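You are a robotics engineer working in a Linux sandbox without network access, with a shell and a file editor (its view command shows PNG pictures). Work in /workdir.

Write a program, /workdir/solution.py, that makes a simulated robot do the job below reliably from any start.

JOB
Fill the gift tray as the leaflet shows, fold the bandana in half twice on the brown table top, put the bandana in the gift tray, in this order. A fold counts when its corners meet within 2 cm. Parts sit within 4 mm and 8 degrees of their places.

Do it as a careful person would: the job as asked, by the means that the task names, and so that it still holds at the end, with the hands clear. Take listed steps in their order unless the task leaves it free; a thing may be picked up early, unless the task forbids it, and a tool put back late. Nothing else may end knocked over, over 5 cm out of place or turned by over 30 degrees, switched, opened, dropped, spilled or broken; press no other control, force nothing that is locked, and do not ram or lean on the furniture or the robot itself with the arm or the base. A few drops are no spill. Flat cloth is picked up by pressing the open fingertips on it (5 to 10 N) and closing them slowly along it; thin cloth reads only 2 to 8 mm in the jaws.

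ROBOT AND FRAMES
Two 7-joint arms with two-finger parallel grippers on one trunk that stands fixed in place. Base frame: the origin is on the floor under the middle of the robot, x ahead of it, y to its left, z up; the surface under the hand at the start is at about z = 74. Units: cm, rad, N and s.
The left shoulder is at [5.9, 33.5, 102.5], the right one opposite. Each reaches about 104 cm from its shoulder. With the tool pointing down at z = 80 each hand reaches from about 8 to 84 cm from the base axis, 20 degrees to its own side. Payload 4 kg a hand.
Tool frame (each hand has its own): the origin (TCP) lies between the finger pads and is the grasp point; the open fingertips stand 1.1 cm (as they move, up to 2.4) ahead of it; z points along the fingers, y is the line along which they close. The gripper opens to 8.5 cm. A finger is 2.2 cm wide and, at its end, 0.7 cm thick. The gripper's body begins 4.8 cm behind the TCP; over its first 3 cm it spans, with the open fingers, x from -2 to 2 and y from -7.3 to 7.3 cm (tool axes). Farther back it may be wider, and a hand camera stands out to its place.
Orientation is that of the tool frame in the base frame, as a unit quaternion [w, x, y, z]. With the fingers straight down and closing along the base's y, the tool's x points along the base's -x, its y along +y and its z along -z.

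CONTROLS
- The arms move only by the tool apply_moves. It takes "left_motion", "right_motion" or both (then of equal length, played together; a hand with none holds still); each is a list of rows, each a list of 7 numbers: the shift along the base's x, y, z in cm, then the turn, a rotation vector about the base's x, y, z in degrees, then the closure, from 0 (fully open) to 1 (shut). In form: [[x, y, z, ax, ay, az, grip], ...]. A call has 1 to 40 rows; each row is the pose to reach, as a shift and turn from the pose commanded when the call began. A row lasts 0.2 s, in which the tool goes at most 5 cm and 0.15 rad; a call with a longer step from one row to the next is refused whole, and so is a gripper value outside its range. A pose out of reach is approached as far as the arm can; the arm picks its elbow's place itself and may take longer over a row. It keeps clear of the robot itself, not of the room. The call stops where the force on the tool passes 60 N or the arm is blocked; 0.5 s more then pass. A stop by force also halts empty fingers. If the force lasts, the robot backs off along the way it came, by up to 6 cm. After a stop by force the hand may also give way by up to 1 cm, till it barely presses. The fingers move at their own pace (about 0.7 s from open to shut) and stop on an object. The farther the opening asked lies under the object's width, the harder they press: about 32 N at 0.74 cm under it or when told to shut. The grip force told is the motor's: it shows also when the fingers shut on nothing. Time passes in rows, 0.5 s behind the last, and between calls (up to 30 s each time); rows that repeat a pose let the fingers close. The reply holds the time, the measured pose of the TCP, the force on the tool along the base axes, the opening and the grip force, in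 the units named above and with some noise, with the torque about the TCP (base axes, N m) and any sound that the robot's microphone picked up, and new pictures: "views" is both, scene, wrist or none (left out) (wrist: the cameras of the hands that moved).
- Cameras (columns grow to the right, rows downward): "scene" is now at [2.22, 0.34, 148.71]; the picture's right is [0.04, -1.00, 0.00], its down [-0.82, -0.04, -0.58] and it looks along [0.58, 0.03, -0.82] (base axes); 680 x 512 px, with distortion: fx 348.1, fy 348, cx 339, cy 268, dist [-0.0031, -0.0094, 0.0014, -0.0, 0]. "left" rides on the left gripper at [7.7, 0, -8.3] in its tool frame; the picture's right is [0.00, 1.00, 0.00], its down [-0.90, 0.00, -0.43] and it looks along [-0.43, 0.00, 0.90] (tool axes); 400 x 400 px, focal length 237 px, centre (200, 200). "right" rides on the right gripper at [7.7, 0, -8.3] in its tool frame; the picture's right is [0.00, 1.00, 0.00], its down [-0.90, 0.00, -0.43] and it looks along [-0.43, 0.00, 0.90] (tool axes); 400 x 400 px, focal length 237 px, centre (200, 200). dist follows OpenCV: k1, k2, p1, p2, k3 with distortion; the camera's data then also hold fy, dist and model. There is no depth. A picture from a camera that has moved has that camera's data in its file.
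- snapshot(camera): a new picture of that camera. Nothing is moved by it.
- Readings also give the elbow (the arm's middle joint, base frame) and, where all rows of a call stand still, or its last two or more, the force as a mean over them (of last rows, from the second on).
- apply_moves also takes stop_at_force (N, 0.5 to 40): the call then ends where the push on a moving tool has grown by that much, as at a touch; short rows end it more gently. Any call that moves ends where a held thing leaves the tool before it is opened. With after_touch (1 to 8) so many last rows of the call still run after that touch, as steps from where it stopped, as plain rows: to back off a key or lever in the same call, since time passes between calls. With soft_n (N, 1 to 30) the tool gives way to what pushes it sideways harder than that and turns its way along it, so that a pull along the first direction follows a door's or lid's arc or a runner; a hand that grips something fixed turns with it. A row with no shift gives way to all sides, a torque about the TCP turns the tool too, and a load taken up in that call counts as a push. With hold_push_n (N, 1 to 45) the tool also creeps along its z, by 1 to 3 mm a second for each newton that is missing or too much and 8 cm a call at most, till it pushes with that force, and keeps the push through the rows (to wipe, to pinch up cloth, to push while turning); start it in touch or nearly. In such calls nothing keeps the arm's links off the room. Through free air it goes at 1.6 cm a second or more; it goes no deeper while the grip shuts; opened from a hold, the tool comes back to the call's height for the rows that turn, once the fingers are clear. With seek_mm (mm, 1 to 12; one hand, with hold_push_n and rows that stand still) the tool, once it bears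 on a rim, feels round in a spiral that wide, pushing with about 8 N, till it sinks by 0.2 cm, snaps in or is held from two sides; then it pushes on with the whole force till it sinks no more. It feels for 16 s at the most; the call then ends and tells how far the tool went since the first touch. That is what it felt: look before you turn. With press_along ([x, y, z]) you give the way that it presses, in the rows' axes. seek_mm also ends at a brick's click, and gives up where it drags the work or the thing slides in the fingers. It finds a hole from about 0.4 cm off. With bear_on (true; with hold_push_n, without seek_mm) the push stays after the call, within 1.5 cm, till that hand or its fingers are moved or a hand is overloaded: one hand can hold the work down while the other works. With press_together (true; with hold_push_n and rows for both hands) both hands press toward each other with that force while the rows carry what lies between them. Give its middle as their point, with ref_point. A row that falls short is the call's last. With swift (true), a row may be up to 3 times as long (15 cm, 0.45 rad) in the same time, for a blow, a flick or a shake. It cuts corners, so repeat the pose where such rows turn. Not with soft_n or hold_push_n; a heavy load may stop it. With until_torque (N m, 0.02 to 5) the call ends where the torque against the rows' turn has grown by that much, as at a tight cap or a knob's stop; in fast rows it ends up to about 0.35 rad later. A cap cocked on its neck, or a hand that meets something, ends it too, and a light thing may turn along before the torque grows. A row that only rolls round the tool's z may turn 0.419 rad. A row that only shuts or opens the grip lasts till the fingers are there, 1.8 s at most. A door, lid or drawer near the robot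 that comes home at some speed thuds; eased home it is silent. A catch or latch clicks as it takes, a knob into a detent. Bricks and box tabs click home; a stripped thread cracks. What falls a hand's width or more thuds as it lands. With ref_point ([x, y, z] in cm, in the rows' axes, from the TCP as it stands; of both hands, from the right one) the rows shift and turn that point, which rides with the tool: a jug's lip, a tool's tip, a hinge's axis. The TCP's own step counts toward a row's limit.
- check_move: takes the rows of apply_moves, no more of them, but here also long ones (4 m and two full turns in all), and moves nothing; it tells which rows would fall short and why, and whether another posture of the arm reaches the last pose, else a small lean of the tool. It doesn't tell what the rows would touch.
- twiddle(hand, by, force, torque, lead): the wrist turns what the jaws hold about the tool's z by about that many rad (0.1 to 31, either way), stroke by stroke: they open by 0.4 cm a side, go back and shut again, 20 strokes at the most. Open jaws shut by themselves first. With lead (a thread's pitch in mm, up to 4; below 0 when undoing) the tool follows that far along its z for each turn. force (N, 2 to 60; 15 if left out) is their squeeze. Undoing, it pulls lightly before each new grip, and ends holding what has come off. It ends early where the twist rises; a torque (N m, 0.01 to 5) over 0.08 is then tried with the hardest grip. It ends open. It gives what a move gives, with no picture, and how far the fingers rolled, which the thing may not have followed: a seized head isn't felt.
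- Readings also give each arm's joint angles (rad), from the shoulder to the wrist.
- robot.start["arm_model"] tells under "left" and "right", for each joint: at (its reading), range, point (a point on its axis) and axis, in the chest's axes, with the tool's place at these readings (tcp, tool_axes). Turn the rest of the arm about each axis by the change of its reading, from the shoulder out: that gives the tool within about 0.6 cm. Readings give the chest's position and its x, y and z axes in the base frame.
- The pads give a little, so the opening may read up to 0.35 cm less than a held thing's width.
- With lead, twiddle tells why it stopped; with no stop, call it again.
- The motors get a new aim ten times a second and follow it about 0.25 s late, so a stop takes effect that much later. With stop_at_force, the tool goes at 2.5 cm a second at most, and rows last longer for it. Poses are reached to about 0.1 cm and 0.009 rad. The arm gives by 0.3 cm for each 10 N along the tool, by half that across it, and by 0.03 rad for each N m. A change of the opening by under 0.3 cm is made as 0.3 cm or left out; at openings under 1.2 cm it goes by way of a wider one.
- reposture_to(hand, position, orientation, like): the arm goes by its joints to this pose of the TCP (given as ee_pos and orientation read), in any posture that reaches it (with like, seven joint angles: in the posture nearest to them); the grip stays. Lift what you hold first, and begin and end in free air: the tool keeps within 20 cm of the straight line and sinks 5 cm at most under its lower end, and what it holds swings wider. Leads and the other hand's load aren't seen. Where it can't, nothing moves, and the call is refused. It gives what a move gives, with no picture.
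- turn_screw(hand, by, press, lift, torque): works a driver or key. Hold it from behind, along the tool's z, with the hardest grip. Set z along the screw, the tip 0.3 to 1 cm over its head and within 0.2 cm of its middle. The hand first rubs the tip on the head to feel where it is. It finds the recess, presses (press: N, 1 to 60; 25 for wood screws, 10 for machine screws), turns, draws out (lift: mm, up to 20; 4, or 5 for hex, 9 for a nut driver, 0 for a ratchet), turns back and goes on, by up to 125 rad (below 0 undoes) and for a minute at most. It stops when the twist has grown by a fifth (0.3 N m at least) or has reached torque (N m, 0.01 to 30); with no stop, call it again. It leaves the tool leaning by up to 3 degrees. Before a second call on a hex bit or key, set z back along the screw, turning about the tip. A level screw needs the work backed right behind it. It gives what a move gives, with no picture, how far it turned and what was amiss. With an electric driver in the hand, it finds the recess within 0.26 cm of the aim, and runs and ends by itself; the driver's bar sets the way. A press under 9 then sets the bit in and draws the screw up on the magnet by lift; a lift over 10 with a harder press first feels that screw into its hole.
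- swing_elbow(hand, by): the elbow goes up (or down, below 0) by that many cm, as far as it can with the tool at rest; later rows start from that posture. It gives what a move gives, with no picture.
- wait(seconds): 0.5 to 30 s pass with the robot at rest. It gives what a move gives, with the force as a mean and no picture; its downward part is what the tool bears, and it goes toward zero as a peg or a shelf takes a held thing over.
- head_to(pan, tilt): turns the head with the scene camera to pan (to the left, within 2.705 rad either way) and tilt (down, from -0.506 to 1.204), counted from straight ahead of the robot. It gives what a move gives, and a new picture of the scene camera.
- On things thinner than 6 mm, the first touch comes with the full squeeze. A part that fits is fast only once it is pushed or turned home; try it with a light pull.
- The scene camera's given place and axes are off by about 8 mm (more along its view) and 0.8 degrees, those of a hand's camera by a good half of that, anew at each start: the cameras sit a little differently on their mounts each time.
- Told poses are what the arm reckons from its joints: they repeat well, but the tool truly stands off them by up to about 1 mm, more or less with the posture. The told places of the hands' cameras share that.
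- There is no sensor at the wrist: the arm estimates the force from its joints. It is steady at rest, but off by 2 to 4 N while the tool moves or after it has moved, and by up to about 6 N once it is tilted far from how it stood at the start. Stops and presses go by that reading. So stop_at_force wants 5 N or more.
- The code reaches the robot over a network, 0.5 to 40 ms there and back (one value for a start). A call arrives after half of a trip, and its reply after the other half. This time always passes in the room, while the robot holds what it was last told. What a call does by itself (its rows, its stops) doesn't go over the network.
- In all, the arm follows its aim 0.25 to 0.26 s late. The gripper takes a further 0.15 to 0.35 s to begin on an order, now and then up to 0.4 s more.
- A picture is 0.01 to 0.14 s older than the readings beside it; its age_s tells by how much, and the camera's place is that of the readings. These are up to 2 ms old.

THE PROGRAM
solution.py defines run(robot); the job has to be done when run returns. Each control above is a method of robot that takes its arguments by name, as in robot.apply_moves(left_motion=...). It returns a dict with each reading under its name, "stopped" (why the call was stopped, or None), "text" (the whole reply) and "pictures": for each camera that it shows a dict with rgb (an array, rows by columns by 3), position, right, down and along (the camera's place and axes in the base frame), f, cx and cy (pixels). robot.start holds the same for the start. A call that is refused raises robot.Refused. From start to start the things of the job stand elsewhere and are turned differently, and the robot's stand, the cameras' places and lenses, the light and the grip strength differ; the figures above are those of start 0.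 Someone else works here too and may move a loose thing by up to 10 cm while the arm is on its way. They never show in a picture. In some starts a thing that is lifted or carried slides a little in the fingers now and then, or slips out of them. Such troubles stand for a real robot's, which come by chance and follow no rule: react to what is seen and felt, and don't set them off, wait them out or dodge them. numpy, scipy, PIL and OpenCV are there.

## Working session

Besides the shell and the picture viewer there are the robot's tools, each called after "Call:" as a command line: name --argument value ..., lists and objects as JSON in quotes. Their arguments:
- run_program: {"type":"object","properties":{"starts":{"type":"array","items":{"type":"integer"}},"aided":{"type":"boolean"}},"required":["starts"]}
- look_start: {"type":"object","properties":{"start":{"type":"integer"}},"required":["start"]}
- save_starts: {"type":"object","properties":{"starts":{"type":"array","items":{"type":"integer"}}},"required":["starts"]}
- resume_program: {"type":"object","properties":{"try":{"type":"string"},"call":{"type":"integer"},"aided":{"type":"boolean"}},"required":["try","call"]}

Start 0 reads:
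time_s: 0.0
left_ee_pos: [49.7, 22.05, 100.19]
left_orientation: [0.0, -0.001, 1.0, 0.0]
left_force: [0.0, 0.0, 0.0]
left_moment: [0.0, 0.0, 0.0]
left_gripper_width: 8.51
left_grasp_force: 0.0
left_joint angles: [-0.218, 0.468, -0.705, 1.518, 0.311, 1.271, 2.615]
left_elbow: [24.01, 37.7, 140.19]
right_ee_pos: [48.61, -24.48, 98.7]
right_orientation: [0.0, 0.001, 1.0, 0.001]
right_force: [0.0, 0.0, 0.0]
right_moment: [0.0, 0.0, 0.0]
right_gripper_width: 8.51
right_grasp_force: 0.1
right_joint angles: [-0.48, 0.574, -1.08, 1.599, 0.522, 1.286, 2.456]
right_elbow: [25.49, -44.1, 138.1]
chest position: [-0.01, 0.01, 102.48]
chest axes: [[1.0, 0.0004, 0.0], [-0.0004, 1.0, 0.0], [0.0, 0.0, 1.0]]
head pan, tilt: [0.044, 0.956]
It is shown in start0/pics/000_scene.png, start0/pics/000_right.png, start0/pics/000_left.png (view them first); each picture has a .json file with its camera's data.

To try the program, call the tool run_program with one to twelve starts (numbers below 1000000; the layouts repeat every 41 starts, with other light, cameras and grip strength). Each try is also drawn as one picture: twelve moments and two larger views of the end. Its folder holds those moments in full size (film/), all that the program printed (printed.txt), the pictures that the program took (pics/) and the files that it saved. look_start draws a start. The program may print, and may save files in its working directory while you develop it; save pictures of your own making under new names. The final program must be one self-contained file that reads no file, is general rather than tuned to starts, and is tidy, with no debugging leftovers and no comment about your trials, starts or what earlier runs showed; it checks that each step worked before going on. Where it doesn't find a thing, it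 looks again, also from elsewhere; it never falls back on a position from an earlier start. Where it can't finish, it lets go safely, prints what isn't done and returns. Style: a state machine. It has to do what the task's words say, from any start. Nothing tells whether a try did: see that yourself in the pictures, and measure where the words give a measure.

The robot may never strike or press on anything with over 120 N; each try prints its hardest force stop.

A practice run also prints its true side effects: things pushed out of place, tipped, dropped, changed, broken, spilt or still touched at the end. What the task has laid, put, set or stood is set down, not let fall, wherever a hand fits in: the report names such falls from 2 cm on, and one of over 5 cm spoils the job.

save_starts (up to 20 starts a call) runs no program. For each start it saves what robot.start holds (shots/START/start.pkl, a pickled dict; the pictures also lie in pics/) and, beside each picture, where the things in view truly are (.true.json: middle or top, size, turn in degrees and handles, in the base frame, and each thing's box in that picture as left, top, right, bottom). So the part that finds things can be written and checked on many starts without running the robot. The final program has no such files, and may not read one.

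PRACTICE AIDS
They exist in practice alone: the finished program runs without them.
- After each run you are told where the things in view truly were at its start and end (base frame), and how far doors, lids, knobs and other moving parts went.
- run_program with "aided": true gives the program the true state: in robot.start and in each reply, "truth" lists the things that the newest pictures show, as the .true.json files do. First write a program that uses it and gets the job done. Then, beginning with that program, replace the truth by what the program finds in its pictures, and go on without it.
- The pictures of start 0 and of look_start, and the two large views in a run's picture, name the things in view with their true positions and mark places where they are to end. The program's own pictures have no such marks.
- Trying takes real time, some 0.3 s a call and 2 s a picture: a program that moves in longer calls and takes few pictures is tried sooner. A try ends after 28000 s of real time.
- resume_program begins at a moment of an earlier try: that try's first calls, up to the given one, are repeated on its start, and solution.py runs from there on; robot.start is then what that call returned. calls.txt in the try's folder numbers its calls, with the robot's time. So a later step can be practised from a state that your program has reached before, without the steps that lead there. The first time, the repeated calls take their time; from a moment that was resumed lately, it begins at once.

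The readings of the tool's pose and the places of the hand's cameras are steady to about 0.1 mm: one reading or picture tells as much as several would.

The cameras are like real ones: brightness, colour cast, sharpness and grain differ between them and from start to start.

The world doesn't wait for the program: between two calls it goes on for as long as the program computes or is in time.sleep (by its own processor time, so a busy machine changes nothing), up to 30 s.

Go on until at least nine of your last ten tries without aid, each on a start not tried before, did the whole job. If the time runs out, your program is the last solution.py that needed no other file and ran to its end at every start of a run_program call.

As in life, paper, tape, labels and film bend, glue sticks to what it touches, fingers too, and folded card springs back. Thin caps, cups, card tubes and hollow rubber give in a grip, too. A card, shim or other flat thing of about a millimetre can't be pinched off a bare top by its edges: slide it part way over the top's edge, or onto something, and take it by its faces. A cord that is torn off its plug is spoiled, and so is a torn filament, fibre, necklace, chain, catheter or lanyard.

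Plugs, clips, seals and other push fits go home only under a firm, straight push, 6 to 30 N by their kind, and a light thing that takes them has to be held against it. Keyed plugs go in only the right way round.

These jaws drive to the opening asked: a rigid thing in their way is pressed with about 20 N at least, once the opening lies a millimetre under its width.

```bash
cd /workdir; ls -laR . | head -50; for f in start0/pics/*.json; do echo $f; cat $f; echo; done; nproc; free -g; python3 -c "import sys, numpy, scipy, cv2, PIL; print(sys.version, numpy.__version__, scipy.__version__, cv2.__version__, PIL.__version__)"
```

```text
.:
total 16
drwxr-xr-x  4 agent agent 4096 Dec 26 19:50 .
drwxr-xr-x 22 root  root  4096 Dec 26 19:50 ..
drwxr-xr-x  2 agent agent 4096 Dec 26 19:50 pics
drwxr-xr-x  3 agent agent 4096 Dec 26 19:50 start0

./pics:
total 8
drwxr-xr-x 2 agent agent 4096 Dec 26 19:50 .
drwxr-xr-x 4 agent agent 4096 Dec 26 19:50 ..

./start0:
total 12
drwxr-xr-x 3 agent agent 4096 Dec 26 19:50 .
drwxr-xr-x 4 agent agent 4096 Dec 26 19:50 ..
drwxr-xr-x 2 agent agent 4096 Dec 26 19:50 pics

./start0/pics:
total 904
drwxr-xr-x 2 agent agent   4096 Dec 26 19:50 .
drwxr-xr-x 3 agent agent   4096 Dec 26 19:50 ..
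-rw-r--r-- 1 agent agent    192 Jan  1  1970 000_left.json
-rw-r--r-- 1 agent agent 219428 Jan  1  1970 000_left.png
-rw-r--r-- 1 agent agent    193 Jan  1  1970 000_right.json
-rw-r--r-- 1 agent agent 213362 Jan  1  1970 000_right.png
-rw-r--r-- 1 agent agent    269 Jan  1  1970 000_scene.json
-rw-r--r-- 1 agent agent 465871 Jan  1  1970 000_scene.png
start0/pics/000_left.json
{"position": [41.96, 22.04, 108.64], "right": [-0.0003, 1.0, -0.0002], "down": [0.9021, 0.0003, 0.4315], "along": [0.4315, -0.0, -0.9021], "f": 237.0, "cx": 200.0, "cy": 200.0, "age_s": 0.048}
start0/pics/000_right.json
{"position": [40.9, -24.59, 107.07], "right": [0.0025, 1.0, 0.0014], "down": [0.9019, -0.0029, 0.4319], "along": [0.4319, 0.0001, -0.9019], "f": 237.0, "cx": 200.0, "cy": 200.0, "age_s": 0.027}
start0/pics/000_scene.json
{"position": [2.22, 0.34, 148.71], "right": [0.0434, -0.9991, 0.0], "down": [-0.8167, -0.0355, -0.576], "along": [0.5754, 0.025, -0.8175], "f": 348.1, "cx": 339.0, "cy": 268.0, "fy": 348.0, "dist": [-0.0031, -0.0094, 0.0014, -0.0, 0], "model": "radial", "age_s": 0.041}
2
               total        used        free      shared  buff/cache   available
Mem:               3           0           3           0           0           3
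Swap:              0           0           0
3.13.15 (main, Aug  5 2026, 12:25:43) [GCC 15.3.0] 2.3.5 1.16.1 4.12.0 12.3.0
```

View /workdir/start0/pics/000_scene.png

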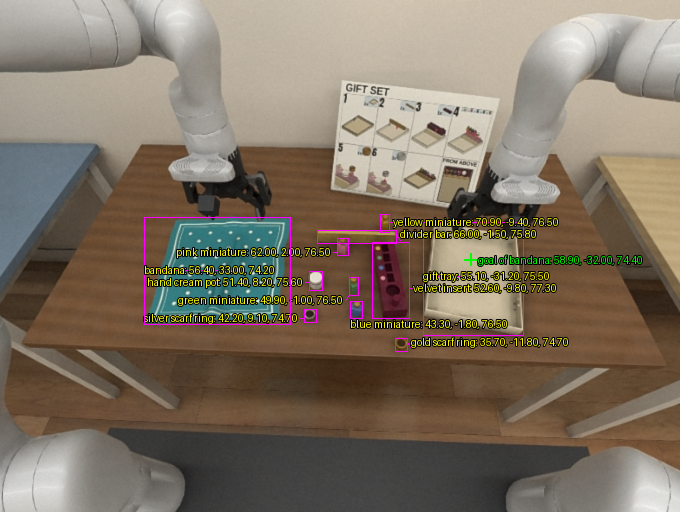

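View /workdir/start0/pics/000_right.png

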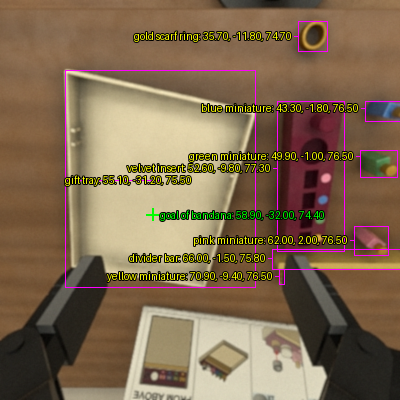

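View /workdir/start0/pics/000_left.png

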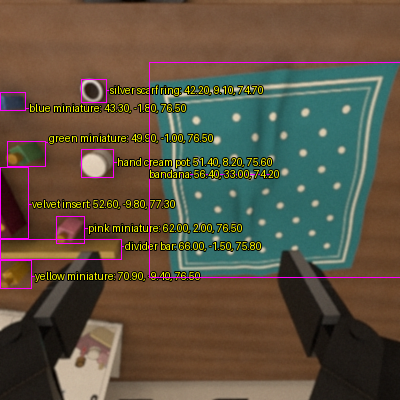

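Call:
save_starts --starts '[0,1,2,3,4,5,6,7,8,9,10,11,12,13,14,15,16,17,18,19]'

```text
shots/0: start.pkl, pics/000_scene.true.json, pics/000_right.true.json, pics/000_left.true.json
shots/1: start.pkl, pics/000_scene.true.json, pics/000_right.true.json, pics/000_left.true.json
shots/2: start.pkl, pics/000_scene.true.json, pics/000_right.true.json, pics/000_left.true.json
shots/3: start.pkl, pics/000_scene.true.json, pics/000_right.true.json, pics/000_left.true.json
shots/4: start.pkl, pics/000_scene.true.json, pics/000_right.true.json, pics/000_left.true.json
shots/5: start.pkl, pics/000_scene.true.json, pics/000_right.true.json, pics/000_left.true.json
shots/6: start.pkl, pics/000_scene.true.json, pics/000_right.true.json, pics/000_left.true.json
shots/7: start.pkl, pics/000_scene.true.json, pics/000_right.true.json, pics/000_left.true.json
shots/8: start.pkl, pics/000_scene.true.json, pics/000_right.true.json, pics/000_left.true.json
shots/9: start.pkl, pics/000_scene.true.json, pics/000_right.true.json, pics/000_left.true.json
shots/10: start.pkl, pics/000_scene.true.json, pics/000_right.true.json, pics/000_left.true.json
shots/11: start.pkl, pics/000_scene.true.json, pics/000_right.true.json, pics/000_left.true.json
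shots/12: start.pkl, pics/000_scene.true.json, pics/000_right.true.json, pics/000_left.true.json
shots/13: start.pkl, pics/000_scene.true.json, pics/000_right.true.json, pics/000_left.true.json
shots/14: start.pkl, pics/000_scene.true.json, pics/000_right.true.json, pics/000_left.true.json
shots/15: start.pkl, pics/000_scene.true.json, pics/000_right.true.json, pics/000_left.true.json
shots/16: start.pkl, pics/000_scene.true.json, pics/000_right.true.json, pics/000_left.true.json
shots/17: start.pkl, pics/000_scene.true.json, pics/000_right.true.json, pics/000_left.true.json
shots/18: start.pkl, pics/000_scene.true.json, pics/000_right.true.json, pics/000_left.true.json
shots/19: start.pkl, pics/000_scene.true.json, pics/000_right.true.json, pics/000_left.true.json
```

Call:
look_start --start 1

```text
time_s: 0.0
left_ee_pos: [44.97, 9.41, 105.83]
left_orientation: [0.0, 0.0, 1.0, 0.0]
left_force: [0.0, 0.0, 0.0]
left_moment: [0.0, 0.0, 0.0]
left_gripper_width: 8.53
left_grasp_force: 0.1
left_joint angles: [0.286, 0.382, -0.386, 1.372, 0.143, 1.414, 2.473]
left_elbow: [21.0, 29.2, 141.6]
right_ee_pos: [50.13, -36.91, 102.74]
right_orientation: [0.001, -0.001, 1.0, 0.0]
right_force: [0.0, 0.0, 0.0]
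right_moment: [0.0, 0.0, 0.0]
right_gripper_width: 8.53
right_grasp_force: 0.0
right_joint angles: [0.644, 0.511, 1.173, 1.532, -0.476, 1.414, -2.583]
right_elbow: [23.4, -21.0, 138.88]
chest position: [0.01, 0.0, 102.48]
chest axes: [[1.0, 0.0004, 0.0], [-0.0004, 1.0, 0.0], [0.0, 0.0, 1.0]]
head pan, tilt: [-0.086, 0.927]
pictures: runs/002_start1/pics/000_scene.png, runs/002_start1/pics/000_right.png, runs/002_start1/pics/000_left.png
```

```bash
cd /workdir; ls shots/0 shots/0/pics; cat shots/0/pics/000_scene.true.json; echo; python3 -c "
import pickle
s=pickle.load(open('shots/0/start.pkl','rb'))
for k,v in s.items():
    if k=='pictures':
        for c,p in v.items(): print(c,{a:(b if a!='rgb' else b.shape) for a,b in p.items()})
    else: print(k,repr(v))
"
```

```text
shots/0:
pics
start.pkl

shots/0/pics:
000_left.json
000_left.png
000_left.true.json
000_right.json
000_right.png
000_right.true.json
000_scene.json
000_scene.png
000_scene.true.json
{"time_s": 0.0, "things": [{"name": "gift tray", "centre": [55.1, -31.2, 75.5], "size": [21.8, 28.4, 3.0], "yaw": 78.0, "tilt": 0, "foot_top_z": [74.0, 77.0], "box": [423, 222, 523, 335]}, {"name": "divider bar", "centre": [66.0, -1.5, 75.8], "size": [20.9, 1.2, 3.6], "yaw": -90.0, "tilt": 0, "foot_top_z": [74.0, 77.6], "box": [317, 230, 396, 243]}, {"name": "velvet insert", "centre": [52.6, -9.8, 77.3], "size": [20.0, 5.6, 6.6], "yaw": -174.0, "tilt": 0, "foot_top_z": [74.0, 80.6], "box": [372, 242, 409, 318]}, {"name": "yellow miniature", "centre": [70.9, -9.4, 76.5], "size": [2.4, 1.6, 5.0], "yaw": -170.0, "tilt": 0, "foot_top_z": [74.0, 79.0], "box": [380, 214, 389, 232]}, {"name": "green miniature", "centre": [49.9, -1.0, 76.5], "size": [2.4, 1.6, 5.0], "yaw": 21.0, "tilt": 0, "foot_top_z": [74.0, 79.0], "box": [349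, 277, 358, 295]}, {"name": "blue miniature", "centre": [43.3, -1.8, 76.5], "size": [2.4, 1.6, 5.0], "yaw": 80.0, "tilt": 0, "foot_top_z": [74.0, 79.0], "box": [350, 301, 362, 318]}, {"name": "pink miniature", "centre": [62.0, 2.0, 76.5], "size": [2.4, 1.6, 5.0], "yaw": 62.0, "tilt": 0, "foot_top_z": [74.0, 79.0], "box": [337, 238, 348, 255]}, {"name": "hand cream pot", "centre": [51.4, 8.2, 75.6], "size": [3.2, 3.2, 3.3], "yaw": 172.0, "tilt": 0, "foot_top_z": [74.0, 77.3], "box": [309, 271, 322, 290]}, {"name": "gold scarf ring", "centre": [35.7, -11.8, 74.7], "size": [2.6, 2.6, 1.5], "yaw": -62.0, "tilt": 0, "foot_top_z": [74.0, 75.5], "box": [395, 338, 407, 351]}, {"name": "silver scarf ring", "centre": [42.2, 9.1, 74.7], "size": [2.6, 2.6, 1.5], "yaw": 12.0, "tilt": 0, "foot_top_z": [74.0, 75.5], "box": [304, 309, 316, 322]}, {"name": "bandana", "centre": [56.4, 33.0, 74.2], "corners": [[38.9, 47.7, 74.2], [41.2, 16.0, 74.1], [73.7, 17.4, 74.3], [71.8, 50.4, 74.1]], "top_z": 76.0, "own_corners": [[38.9, 47.7, 74.2], [41.2, 16.0, 74.1], [73.7, 17.4, 74.3], [71.8, 50.4, 74.1]], "lies_open": 0.94, "box": [144, 217, 290, 324]}, {"name": "brown table top", "top": [70.5, 2.0, 74.0], "size": [143.0, 73.0], "yaw": -90.0}, {"name": "gift tray", "top": [58.9, -32.0, 74.4], "size": [20.8, 19.8], "yaw": 78.0}]}
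stopped None
text 'time_s: 0.0\nleft_ee_pos: [49.7, 22.05, 100.19]\nleft_orientation: [0.0, -0.001, 1.0, 0.0]\nleft_force: [0.0, 0.0, 0.0]\nleft_moment: [0.0, 0.0, 0.0]\nleft_gripper_width: 8.51\nleft_grasp_force: 0.0\nleft_joint angles: [-0.218, 0.468, -0.705, 1.518, 0.311, 1.271, 2.615]\nleft_elbow: [24.01, 37.7, 140.19]\nright_ee_pos: [48.61, -24.48, 98.7]\nright_orientation: [0.0, 0.001, 1.0, 0.001]\nright_force: [0.0, 0.0, 0.0]\nright_moment: [0.0, 0.0, 0.0]\nright_gripper_width: 8.51\nright_grasp_force: 0.1\nright_joint angles: [-0.48, 0.574, -1.08, 1.599, 0.522, 1.286, 2.456]\nright_elbow: [25.49, -44.1, 138.1]\nchest position: [-0.01, 0.01, 102.48]\nchest axes: [[1.0, 0.0004, 0.0], [-0.0004, 1.0, 0.0], [0.0, 0.0, 1.0]]\nhead pan, tilt: [0.044, 0.956]'
time_s 0.0
left_ee_pos [49.7, 22.05, 100.19]
left_orientation [0.0, -0.001, 1.0, 0.0]
left_force [0.0, 0.0, 0.0]
left_moment [0.0, 0.0, 0.0]
left_gripper_width 8.51
left_grasp_force 0.0
left_joint angles [-0.218, 0.468, -0.705, 1.518, 0.311, 1.271, 2.615]
left_elbow [24.01, 37.7, 140.19]
right_ee_pos [48.61, -24.48, 98.7]
right_orientation [0.0, 0.001, 1.0, 0.001]
right_force [0.0, 0.0, 0.0]
right_moment [0.0, 0.0, 0.0]
right_gripper_width 8.51
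right_grasp_force 0.1
right_joint angles [-0.48, 0.574, -1.08, 1.599, 0.522, 1.286, 2.456]
right_elbow [25.49, -44.1, 138.1]
chest position [-0.01, 0.01, 102.48]
chest axes [[1.0, 0.0004, 0.0], [-0.0004, 1.0, 0.0], [0.0, 0.0, 1.0]]
head pan, tilt [0.044, 0.956]
scene {'position': array([  2.22,   0.34, 148.71]), 'right': array([ 0.0434, -0.9991,  0.    ]), 'down': array([-0.8167, -0.0355, -0.576 ]), 'along': array([ 0.5754,  0.025 , -0.8175]), 'f': 348.1, 'cx': 339.0, 'cy': 268.0, 'fy': 348.0, 'dist': array([-0.0031, -0.0094,  0.0014, -0.    ,  0.    ]), 'model': 'radial', 'age_s': 0.041, 'rgb': (512, 680, 3)}
right {'position': array([ 40.9 , -24.59, 107.07]), 'right': array([0.0025, 1.    , 0.0014]), 'down': array([ 0.9019, -0.0029,  0.4319]), 'along': array([ 4.319e-01,  1.000e-04, -9.019e-01]), 'f': 237.0, 'cx': 200.0, 'cy': 200.0, 'age_s': 0.027, 'rgb': (400, 400, 3)}
left {'position': array([ 41.96,  22.04, 108.64]), 'right': array([-3.e-04,  1.e+00, -2.e-04]), 'down': array([9.021e-01, 3.000e-04, 4.315e-01]), 'along': array([ 0.4315, -0.    , -0.9021]), 'f': 237.0, 'cx': 200.0, 'cy': 200.0, 'age_s': 0.048, 'rgb': (400, 400, 3)}
arm_model {'left': {'at': [-0.21817, 0.46688, -0.70494, 1.51756, 0.30997, 1.27112, 2.61468], 'range': [[-3.05433, 3.05433], [-2.19911, 2.19911], [-3.05433, 3.05433], [0.03491, 2.53073], [-3.05433, 3.05433], [-2.04204, 2.04204], [-3.05433, 3.05433]], 'point': [[6.0, 33.0, -12.84], [5.88, 33.52, 0.0], [14.99, 36.2, 18.79], [23.98, 37.69, 37.76], [40.95, 27.14, 31.8], [49.7, 22.05, 28.67], [49.69, 22.02, 11.93]], 'axis': [[0.0, 0.0, -1.0], [-0.2164, 0.9763, 0.0], [0.4395, 0.0974, 0.8929], [0.4001, 0.8688, -0.2917], [0.8264, -0.4796, -0.2949], [0.5018, 0.865, -0.0003], [0.0002, -0.0004, -1.0]], 'slides': [False, False, False, False, False, False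, False], 'tcp': [49.7, 22.02, -2.28], 'tool_axes': [[-1.0, -0.0011, -0.0002], [-0.0011, 1.0, -0.0004], [0.0002, -0.0004, -1.0]]}, 'right': {'at': [-0.47979, 0.57439, -1.08018, 1.5982, 0.5222, 1.28701, 2.4562], 'range': [[-3.05433, 3.05433], [-2.19911, 2.19911], [-3.05433, 3.05433], [0.03491, 2.53073], [-3.05433, 3.05433], [-2.04204, 2.04204], [-3.05433, 3.05433]], 'point': [[6.0, -33.0, -12.84], [5.75, -33.48, 0.0], [15.6, -39.32, 17.66], [25.46, -44.11, 35.63], [40.7, -30.98, 30.12], [48.57, -24.54, 27.17], [48.57, -24.51, 10.42]], 'axis': [[0.0, 0.0, 1.0], [0.4615, 0.8871, 0.0], [-0.482, 0.2508, -0.8395], [-0.4395, 0.7597, 0.4793], [-0.7445, -0.6066, 0.2788], [-0.6316, 0.7753, 0.0003], [-0.0007, -0.001, 1.0]], 'slides': [False, False, False, False, False, False, False], 'tcp': [48.58, -24.5, -3.78], 'tool_axes': [[-1.0, 0.0019, -0.0007], [0.0019, 1.0, 0.001], [0.0007, 0.001, -1.0]]}}
```

View /workdir/runs/002_start1/pics/000_scene.png

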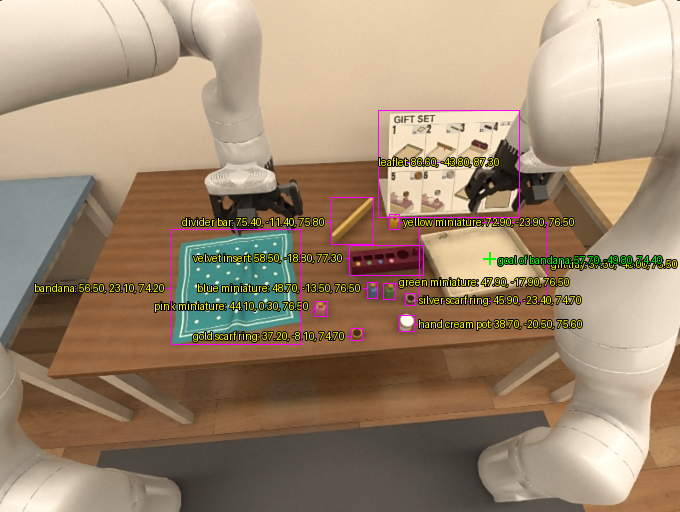

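Call:
save_starts --starts '[20,21,22,23,24,25,26,27,28,29,30,31,32,33,34,35,36,37,38,39]'

```text
shots/20: start.pkl, pics/000_scene.true.json, pics/000_right.true.json, pics/000_left.true.json
shots/21: start.pkl, pics/000_scene.true.json, pics/000_right.true.json, pics/000_left.true.json
shots/22: start.pkl, pics/000_scene.true.json, pics/000_right.true.json, pics/000_left.true.json
shots/23: start.pkl, pics/000_scene.true.json, pics/000_right.true.json, pics/000_left.true.json
shots/24: start.pkl, pics/000_scene.true.json, pics/000_right.true.json, pics/000_left.true.json
shots/25: start.pkl, pics/000_scene.true.json, pics/000_right.true.json, pics/000_left.true.json
shots/26: start.pkl, pics/000_scene.true.json, pics/000_right.true.json, pics/000_left.true.json
shots/27: start.pkl, pics/000_scene.true.json, pics/000_right.true.json, pics/000_left.true.json
shots/28: start.pkl, pics/000_scene.true.json, pics/000_right.true.json, pics/000_left.true.json
shots/29: start.pkl, pics/000_scene.true.json, pics/000_right.true.json, pics/000_left.true.json
shots/30: start.pkl, pics/000_scene.true.json, pics/000_right.true.json, pics/000_left.true.json
shots/31: start.pkl, pics/000_scene.true.json, pics/000_right.true.json, pics/000_left.true.json
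shots/32: start.pkl, pics/000_scene.true.json, pics/000_right.true.json, pics/000_left.true.json
shots/33: start.pkl, pics/000_scene.true.json, pics/000_right.true.json, pics/000_left.true.json
shots/34: start.pkl, pics/000_scene.true.json, pics/000_right.true.json, pics/000_left.true.json
shots/35: start.pkl, pics/000_scene.true.json, pics/000_right.true.json, pics/000_left.true.json
shots/36: start.pkl, pics/000_scene.true.json, pics/000_right.true.json, pics/000_left.true.json
shots/37: start.pkl, pics/000_scene.true.json, pics/000_right.true.json, pics/000_left.true.json
shots/38: start.pkl, pics/000_scene.true.json, pics/000_right.true.json, pics/000_left.true.json
shots/39: start.pkl, pics/000_scene.true.json, pics/000_right.true.json, pics/000_left.true.json
```

```bash
cd /workdir; mkdir -p tmp; cat > tmp/ov.py <<'E'
import pickle, json, numpy as np, cv2, sys
ims=[]
for s in range(40):
    st=pickle.load(open(f'shots/{s}/start.pkl','rb'))
    im=st['pictures']['scene']['rgb'][:,:,::-1].copy()
    cv2.putText(im,str(s),(10,40),0,1.2,(0,0,255),2)
    ims.append(im)
for k in range(0,40,6):
    g=ims[k:k+6]
    while len(g)<6: g.append(np.zeros_like(ims[0]))
    cv2.imwrite(f'tmp/ov{k//6}.png',np.vstack([np.hstack(g[:3]),np.hstack(g[3:])]))
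im=ims[0][70:220,320:510]
cv2.imwrite('tmp/leaf0.png',cv2.resize(im,None,fx=6,fy=6,interpolation=cv2.INTER_CUBIC))
for s in range(40):
    t={}
    for c in ['scene','left','right']:
        for th in json.load(open(f'shots/{s}/pics/000_{c}.true.json'))['things']:
            n=th['name']+('_top' if 'top' in th else '')
            t[n]=th
    print(s,end=' ')
    for n,th in t.items():
        if n in('gift tray','leaflet','bandana','velvet insert','divider bar','brown table top_top'):
            print(n[:7],th.get('centre',th.get('top')),th.get('yaw'),th.get('size') if n in('gift tray','brown table top_top') else '',end=' | ')
    print(len(t))
E
python3 tmp/ov.py
```

```text
0 gift tr [55.1, -31.2, 75.5] 78.0 [21.8, 28.4, 3.0] | divider [66.0, -1.5, 75.8] -90.0  | velvet  [52.6, -9.8, 77.3] -174.0  | bandana [56.4, 33.0, 74.2] None  | brown t [70.5, 2.0, 74.0] -90.0 [143.0, 73.0] | 13
1 gift tr [57.3, -46.0, 75.5] 7.0 [21.8, 28.4, 3.0] | divider [75.4, -11.4, 75.8] 138.0  | velvet  [58.5, -18.8, 77.3] -88.0  | bandana [56.5, 23.1, 74.2] None  | brown t [70.5, -8.0, 74.0] -90.0 [143.0, 73.0] | leaflet [86.6, -43.8, 87.3] -91.0  | 14
2 gift tr [57.9, -38.6, 75.5] 36.0 [21.8, 28.4, 3.0] | divider [71.0, -6.2, 75.8] -79.0  | velvet  [60.9, -7.8, 77.3] 102.0  | bandana [62.0, 34.2, 74.2] None  | brown t [75.5, 2.0, 74.0] -90.0 [143.0, 73.0] | 13
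3 gift tr [53.8, -55.0, 75.5] 113.0 [21.8, 28.4, 3.0] | divider [66.0, -17.8, 75.8] -89.0  | velvet  [73.2, -14.7, 77.3] 86.0  | bandana [53.4, 17.0, 74.2] None  | brown t [70.5, -13.0, 74.0] -90.0 [143.0, 73.0] | 13
4 gift tr [54.1, -40.3, 75.5] -77.0 [21.8, 28.4, 3.0] | divider [67.7, -5.9, 75.8] -126.0  | velvet  [55.6, -8.3, 77.3] -95.0  | bandana [53.0, 27.7, 74.2] None  | brown t [65.5, -3.0, 74.0] -90.0 [143.0, 73.0] | 13
5 gift tr [58.4, -39.1, 75.5] -174.0 [21.8, 28.4, 3.0] | divider [72.2, -6.1, 75.8] 94.0  | velvet  [62.7, -9.6, 77.3] -110.0  | bandana [62.9, 31.9, 74.2] None  | brown t [75.5, 2.0, 74.0] -90.0 [143.0, 73.0] | 13
6 gift tr [46.6, -37.0, 75.5] -1.0 [21.8, 28.4, 3.0] | divider [63.5, -8.4, 75.8] -95.0  | velvet  [74.1, -13.0, 77.3] 92.0  | bandana [55.3, 28.9, 74.2] None  | brown t [70.5, -3.0, 74.0] -90.0 [143.0, 73.0] | 13
7 gift tr [71.5, -43.1, 75.5] -87.0 [21.8, 28.4, 3.0] | divider [73.5, -10.2, 75.8] -85.0  | velvet  [65.7, -14.4, 77.3] -87.0  | bandana [62.2, 27.2, 74.2] None  | brown t [80.5, -3.0, 74.0] -90.0 [143.0, 73.0] | 13
8 gift tr [57.8, -48.9, 75.5] 6.0 [21.8, 28.4, 3.0] | divider [66.5, -15.0, 75.8] -90.0  | velvet  [61.4, -8.3, 77.3] -91.0  | bandana [59.6, 22.9, 74.2] None  | brown t [70.5, -8.0, 74.0] -90.0 [143.0, 73.0] | leaflet [86.3, -37.3, 87.3] -77.0  | 14
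9 gift tr [51.5, -42.2, 75.5] 81.0 [21.8, 28.4, 3.0] | divider [62.1, -12.8, 75.8] -87.0  | velvet  [55.1, -13.9, 77.3] -96.0  | bandana [54.0, 23.3, 74.2] None  | brown t [65.5, -8.0, 74.0] -90.0 [143.0, 73.0] | 13
10 gift tr [60.2, -48.2, 75.5] 161.0 [21.8, 28.4, 3.0] | divider [86.7, -22.6, 75.8] -109.0  | velvet  [69.5, -19.4, 77.3] -87.0  | bandana [67.7, 30.0, 74.2] None  | brown t [80.5, -3.0, 74.0] -90.0 [143.0, 73.0] | 13
11 gift tr [58.6, -44.2, 75.5] -61.0 [21.8, 28.4, 3.0] | divider [65.1, -10.0, 75.8] -86.0  | velvet  [55.6, -6.0, 77.3] 97.0  | bandana [58.1, 29.1, 74.2] None  | brown t [70.5, -3.0, 74.0] -90.0 [143.0, 73.0] | leaflet [93.1, -19.0, 87.3] -89.0  | 14
12 gift tr [58.2, -38.4, 75.5] -55.0 [21.8, 28.4, 3.0] | divider [66.6, 7.9, 75.8] -4.0  | velvet  [63.2, -6.1, 77.3] -95.0  | bandana [55.0, 29.0, 74.2] None  | brown t [70.5, 2.0, 74.0] -90.0 [143.0, 73.0] | leaflet [90.5, -24.3, 87.3] -82.0  | 14
13 gift tr [52.8, -39.3, 75.5] 172.0 [21.8, 28.4, 3.0] | divider [66.8, -4.4, 75.8] 88.0  | velvet  [56.2, -6.6, 77.3] -103.0  | bandana [58.0, 31.6, 74.2] None  | brown t [70.5, 2.0, 74.0] -90.0 [143.0, 73.0] | leaflet [85.4, -32.7, 87.3] -101.0  | 14
14 gift tr [70.1, -54.0, 75.5] 91.0 [21.8, 28.4, 3.0] | divider [89.7, -17.2, 75.8] -89.0  | velvet  [72.8, -19.7, 77.3] -94.0  | bandana [71.7, 18.8, 74.2] None  | brown t [85.5, -13.0, 74.0] -90.0 [143.0, 73.0] | 13
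15 gift tr [61.9, -49.1, 75.5] -25.0 [21.8, 28.4, 3.0] | divider [78.7, -11.7, 75.8] 97.0  | velvet  [63.2, -4.0, 77.3] -8.0  | bandana [54.1, 26.2, 74.2] None  | brown t [70.5, -8.0, 74.0] -90.0 [143.0, 73.0] | 13
16 gift tr [68.5, -52.2, 75.5] 162.0 [21.8, 28.4, 3.0] | divider [79.5, -14.0, 75.8] 94.0  | velvet  [66.1, -21.8, 77.3] -92.0  | bandana [63.6, 16.2, 74.2] None  | brown t [80.5, -13.0, 74.0] -90.0 [143.0, 73.0] | 13
17 gift tr [71.4, -57.4, 75.5] -89.0 [21.8, 28.4, 3.0] | divider [76.0, -24.7, 75.8] -90.0  | velvet  [69.7, -24.6, 77.3] -84.0  | bandana [62.7, 13.1, 74.2] None  | brown t [80.5, -18.0, 74.0] -90.0 [143.0, 73.0] | 13
18 gift tr [56.1, -55.6, 75.5] -116.0 [21.8, 28.4, 3.0] | divider [63.5, -25.3, 75.8] -89.0  | velvet  [56.6, -21.8, 77.3] -81.0  | bandana [53.9, 11.7, 74.2] None  | brown t [70.5, -18.0, 74.0] -90.0 [143.0, 73.0] | 13
19 gift tr [60.8, -50.2, 75.5] 160.0 [21.8, 28.4, 3.0] | divider [72.4, -8.7, 75.8] -92.0  | velvet  [60.9, -13.9, 77.3] -76.0  | bandana [60.4, 23.7, 74.2] None  | brown t [70.5, -8.0, 74.0] -90.0 [143.0, 73.0] | 13
20 gift tr [50.8, -41.7, 75.5] 1.0 [21.8, 28.4, 3.0] | divider [59.5, -5.8, 75.8] -86.0  | velvet  [51.9, -10.6, 77.3] 102.0  | bandana [50.7, 31.3, 74.2] None  | brown t [65.5, -3.0, 74.0] -90.0 [143.0, 73.0] | 13
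21 gift tr [61.3, -56.4, 75.5] -19.0 [21.8, 28.4, 3.0] | divider [60.6, -5.7, 75.8] -4.0  | velvet  [65.2, -22.5, 77.3] 76.0  | bandana [60.0, 14.0, 74.2] None  | brown t [75.5, -13.0, 74.0] -90.0 [143.0, 73.0] | 13
22 gift tr [54.9, -48.6, 75.5] -91.0 [21.8, 28.4, 3.0] | divider [74.6, -22.2, 75.8] 80.0  | velvet  [61.5, -22.8, 77.3] -90.0  | bandana [63.2, 19.7, 74.2] None  | brown t [75.5, -13.0, 74.0] -90.0 [143.0, 73.0] | leaflet [93.1, -46.7, 87.3] -76.0  | 14
23 gift tr [53.0, -50.8, 75.5] -112.0 [21.8, 28.4, 3.0] | divider [51.8, -31.0, 75.8] 178.0  | velvet  [49.5, -14.7, 77.3] 170.0  | bandana [50.3, 20.3, 74.2] None  | brown t [65.5, -13.0, 74.0] -90.0 [143.0, 73.0] | leaflet [86.4, -43.9, 87.3] -79.0  | 14
24 gift tr [66.5, -36.8, 75.5] -18.0 [21.8, 28.4, 3.0] | divider [82.8, 1.7, 75.8] -77.0  | velvet  [69.4, -0.4, 77.3] -70.0  | bandana [69.4, 32.8, 74.2] None  | brown t [80.5, 2.0, 74.0] -90.0 [143.0, 73.0] | 13
25 gift tr [71.8, -50.7, 75.5] -75.0 [21.8, 28.4, 3.0] | divider [85.6, -23.8, 75.8] -94.0  | velvet  [71.1, -18.6, 77.3] -78.0  | bandana [70.2, 19.2, 74.2] None  | brown t [85.5, -13.0, 74.0] -90.0 [143.0, 73.0] | 13
26 gift tr [64.3, -49.5, 75.5] 10.0 [21.8, 28.4, 3.0] | divider [70.6, -17.3, 75.8] -68.0  | velvet  [60.7, -21.7, 77.3] 96.0  | bandana [60.8, 19.7, 74.2] None  | brown t [75.5, -13.0, 74.0] -90.0 [143.0, 73.0] | 13
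27 gift tr [63.5, -60.8, 75.5] 166.0 [21.8, 28.4, 3.0] | divider [70.8, -25.7, 75.8] -88.0  | velvet  [63.2, -25.9, 77.3] 93.0  | bandana [63.0, 15.2, 74.2] None  | brown t [75.5, -18.0, 74.0] -90.0 [143.0, 73.0] | 13
28 gift tr [60.9, -59.2, 75.5] 15.0 [21.8, 28.4, 3.0] | divider [65.5, -20.8, 75.8] -94.0  | velvet  [57.9, -20.5, 77.3] -85.0  | bandana [54.0, 12.0, 74.2] None  | brown t [70.5, -18.0, 74.0] -90.0 [143.0, 73.0] | 13
29 gift tr [70.0, -55.9, 75.5] -68.0 [21.8, 28.4, 3.0] | divider [79.0, -20.7, 75.8] 92.0  | velvet  [70.5, -27.6, 77.3] -83.0  | bandana [63.8, 17.8, 74.2] None  | brown t [80.5, -13.0, 74.0] -90.0 [143.0, 73.0] | 13
30 gift tr [53.7, -52.3, 75.5] -103.0 [21.8, 28.4, 3.0] | divider [66.1, -21.9, 75.8] -95.0  | velvet  [59.6, -19.1, 77.3] -91.0  | bandana [58.1, 19.2, 74.2] None  | brown t [70.5, -13.0, 74.0] -90.0 [143.0, 73.0] | 13
31 gift tr [54.8, -30.1, 75.5] 80.0 [21.8, 28.4, 3.0] | divider [60.9, 9.6, 75.8] 6.0  | velvet  [54.7, -5.2, 77.3] -64.0  | bandana [50.0, 29.0, 74.2] None  | brown t [65.5, 2.0, 74.0] -90.0 [143.0, 73.0] | 13
32 gift tr [65.1, -45.0, 75.5] -168.0 [21.8, 28.4, 3.0] | divider [72.9, -12.8, 75.8] -90.0  | velvet  [64.6, -8.0, 77.3] -79.0  | bandana [60.9, 23.0, 74.2] None  | brown t [75.5, -8.0, 74.0] -90.0 [143.0, 73.0] | 13
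33 gift tr [65.5, -53.5, 75.5] 138.0 [21.8, 28.4, 3.0] | divider [69.1, -18.9, 75.8] -93.0  | velvet  [60.2, -22.5, 77.3] -72.0  | bandana [56.9, 22.3, 74.2] None  | brown t [75.5, -8.0, 74.0] -90.0 [143.0, 73.0] | 13
34 gift tr [56.2, -54.4, 75.5] -54.0 [21.8, 28.4, 3.0] | divider [69.1, -18.4, 75.8] -89.0  | velvet  [59.3, -17.1, 77.3] -104.0  | bandana [54.5, 18.9, 74.2] None  | brown t [70.5, -13.0, 74.0] -90.0 [143.0, 73.0] | 13
35 gift tr [49.3, -46.4, 75.5] -88.0 [21.8, 28.4, 3.0] | divider [57.5, -19.1, 75.8] -91.0  | velvet  [50.1, -17.3, 77.3] -105.0  | bandana [51.5, 17.4, 74.2] None  | brown t [65.5, -13.0, 74.0] -90.0 [143.0, 73.0] | leaflet [85.1, -46.8, 87.3] -93.0  | 14
36 gift tr [56.1, -38.6, 75.5] -1.0 [21.8, 28.4, 3.0] | divider [61.5, -10.0, 75.8] -90.0  | velvet  [55.7, -10.3, 77.3] -94.0  | bandana [50.6, 25.9, 74.2] None  | brown t [65.5, -3.0, 74.0] -90.0 [143.0, 73.0] | leaflet [87.3, -34.0, 87.3] -99.0  | 14
37 gift tr [53.6, -57.9, 75.5] -106.0 [21.8, 28.4, 3.0] | divider [74.1, -32.9, 75.8] 89.0  | velvet  [51.1, -29.4, 77.3] 89.0  | bandana [54.8, 12.7, 74.2] None  | brown t [70.5, -18.0, 74.0] -90.0 [143.0, 73.0] | 13
38 gift tr [49.5, -47.3, 75.5] -162.0 [21.8, 28.4, 3.0] | divider [68.2, -6.9, 75.8] -91.0  | velvet  [56.7, -4.1, 77.3] 120.0  | bandana [56.9, 27.2, 74.2] None  | brown t [70.5, -3.0, 74.0] -90.0 [143.0, 73.0] | leaflet [86.4, -23.0, 87.3] -109.0  | 14
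39 gift tr [57.6, -42.2, 75.5] 151.0 [21.8, 28.4, 3.0] | divider [67.9, -8.9, 75.8] -92.0  | velvet  [59.4, -8.2, 77.3] -96.0  | bandana [57.8, 28.3, 74.2] None  | brown t [70.5, -3.0, 74.0] -90.0 [143.0, 73.0] | leaflet [87.0, -37.3, 87.3] -92.0  | 14
```

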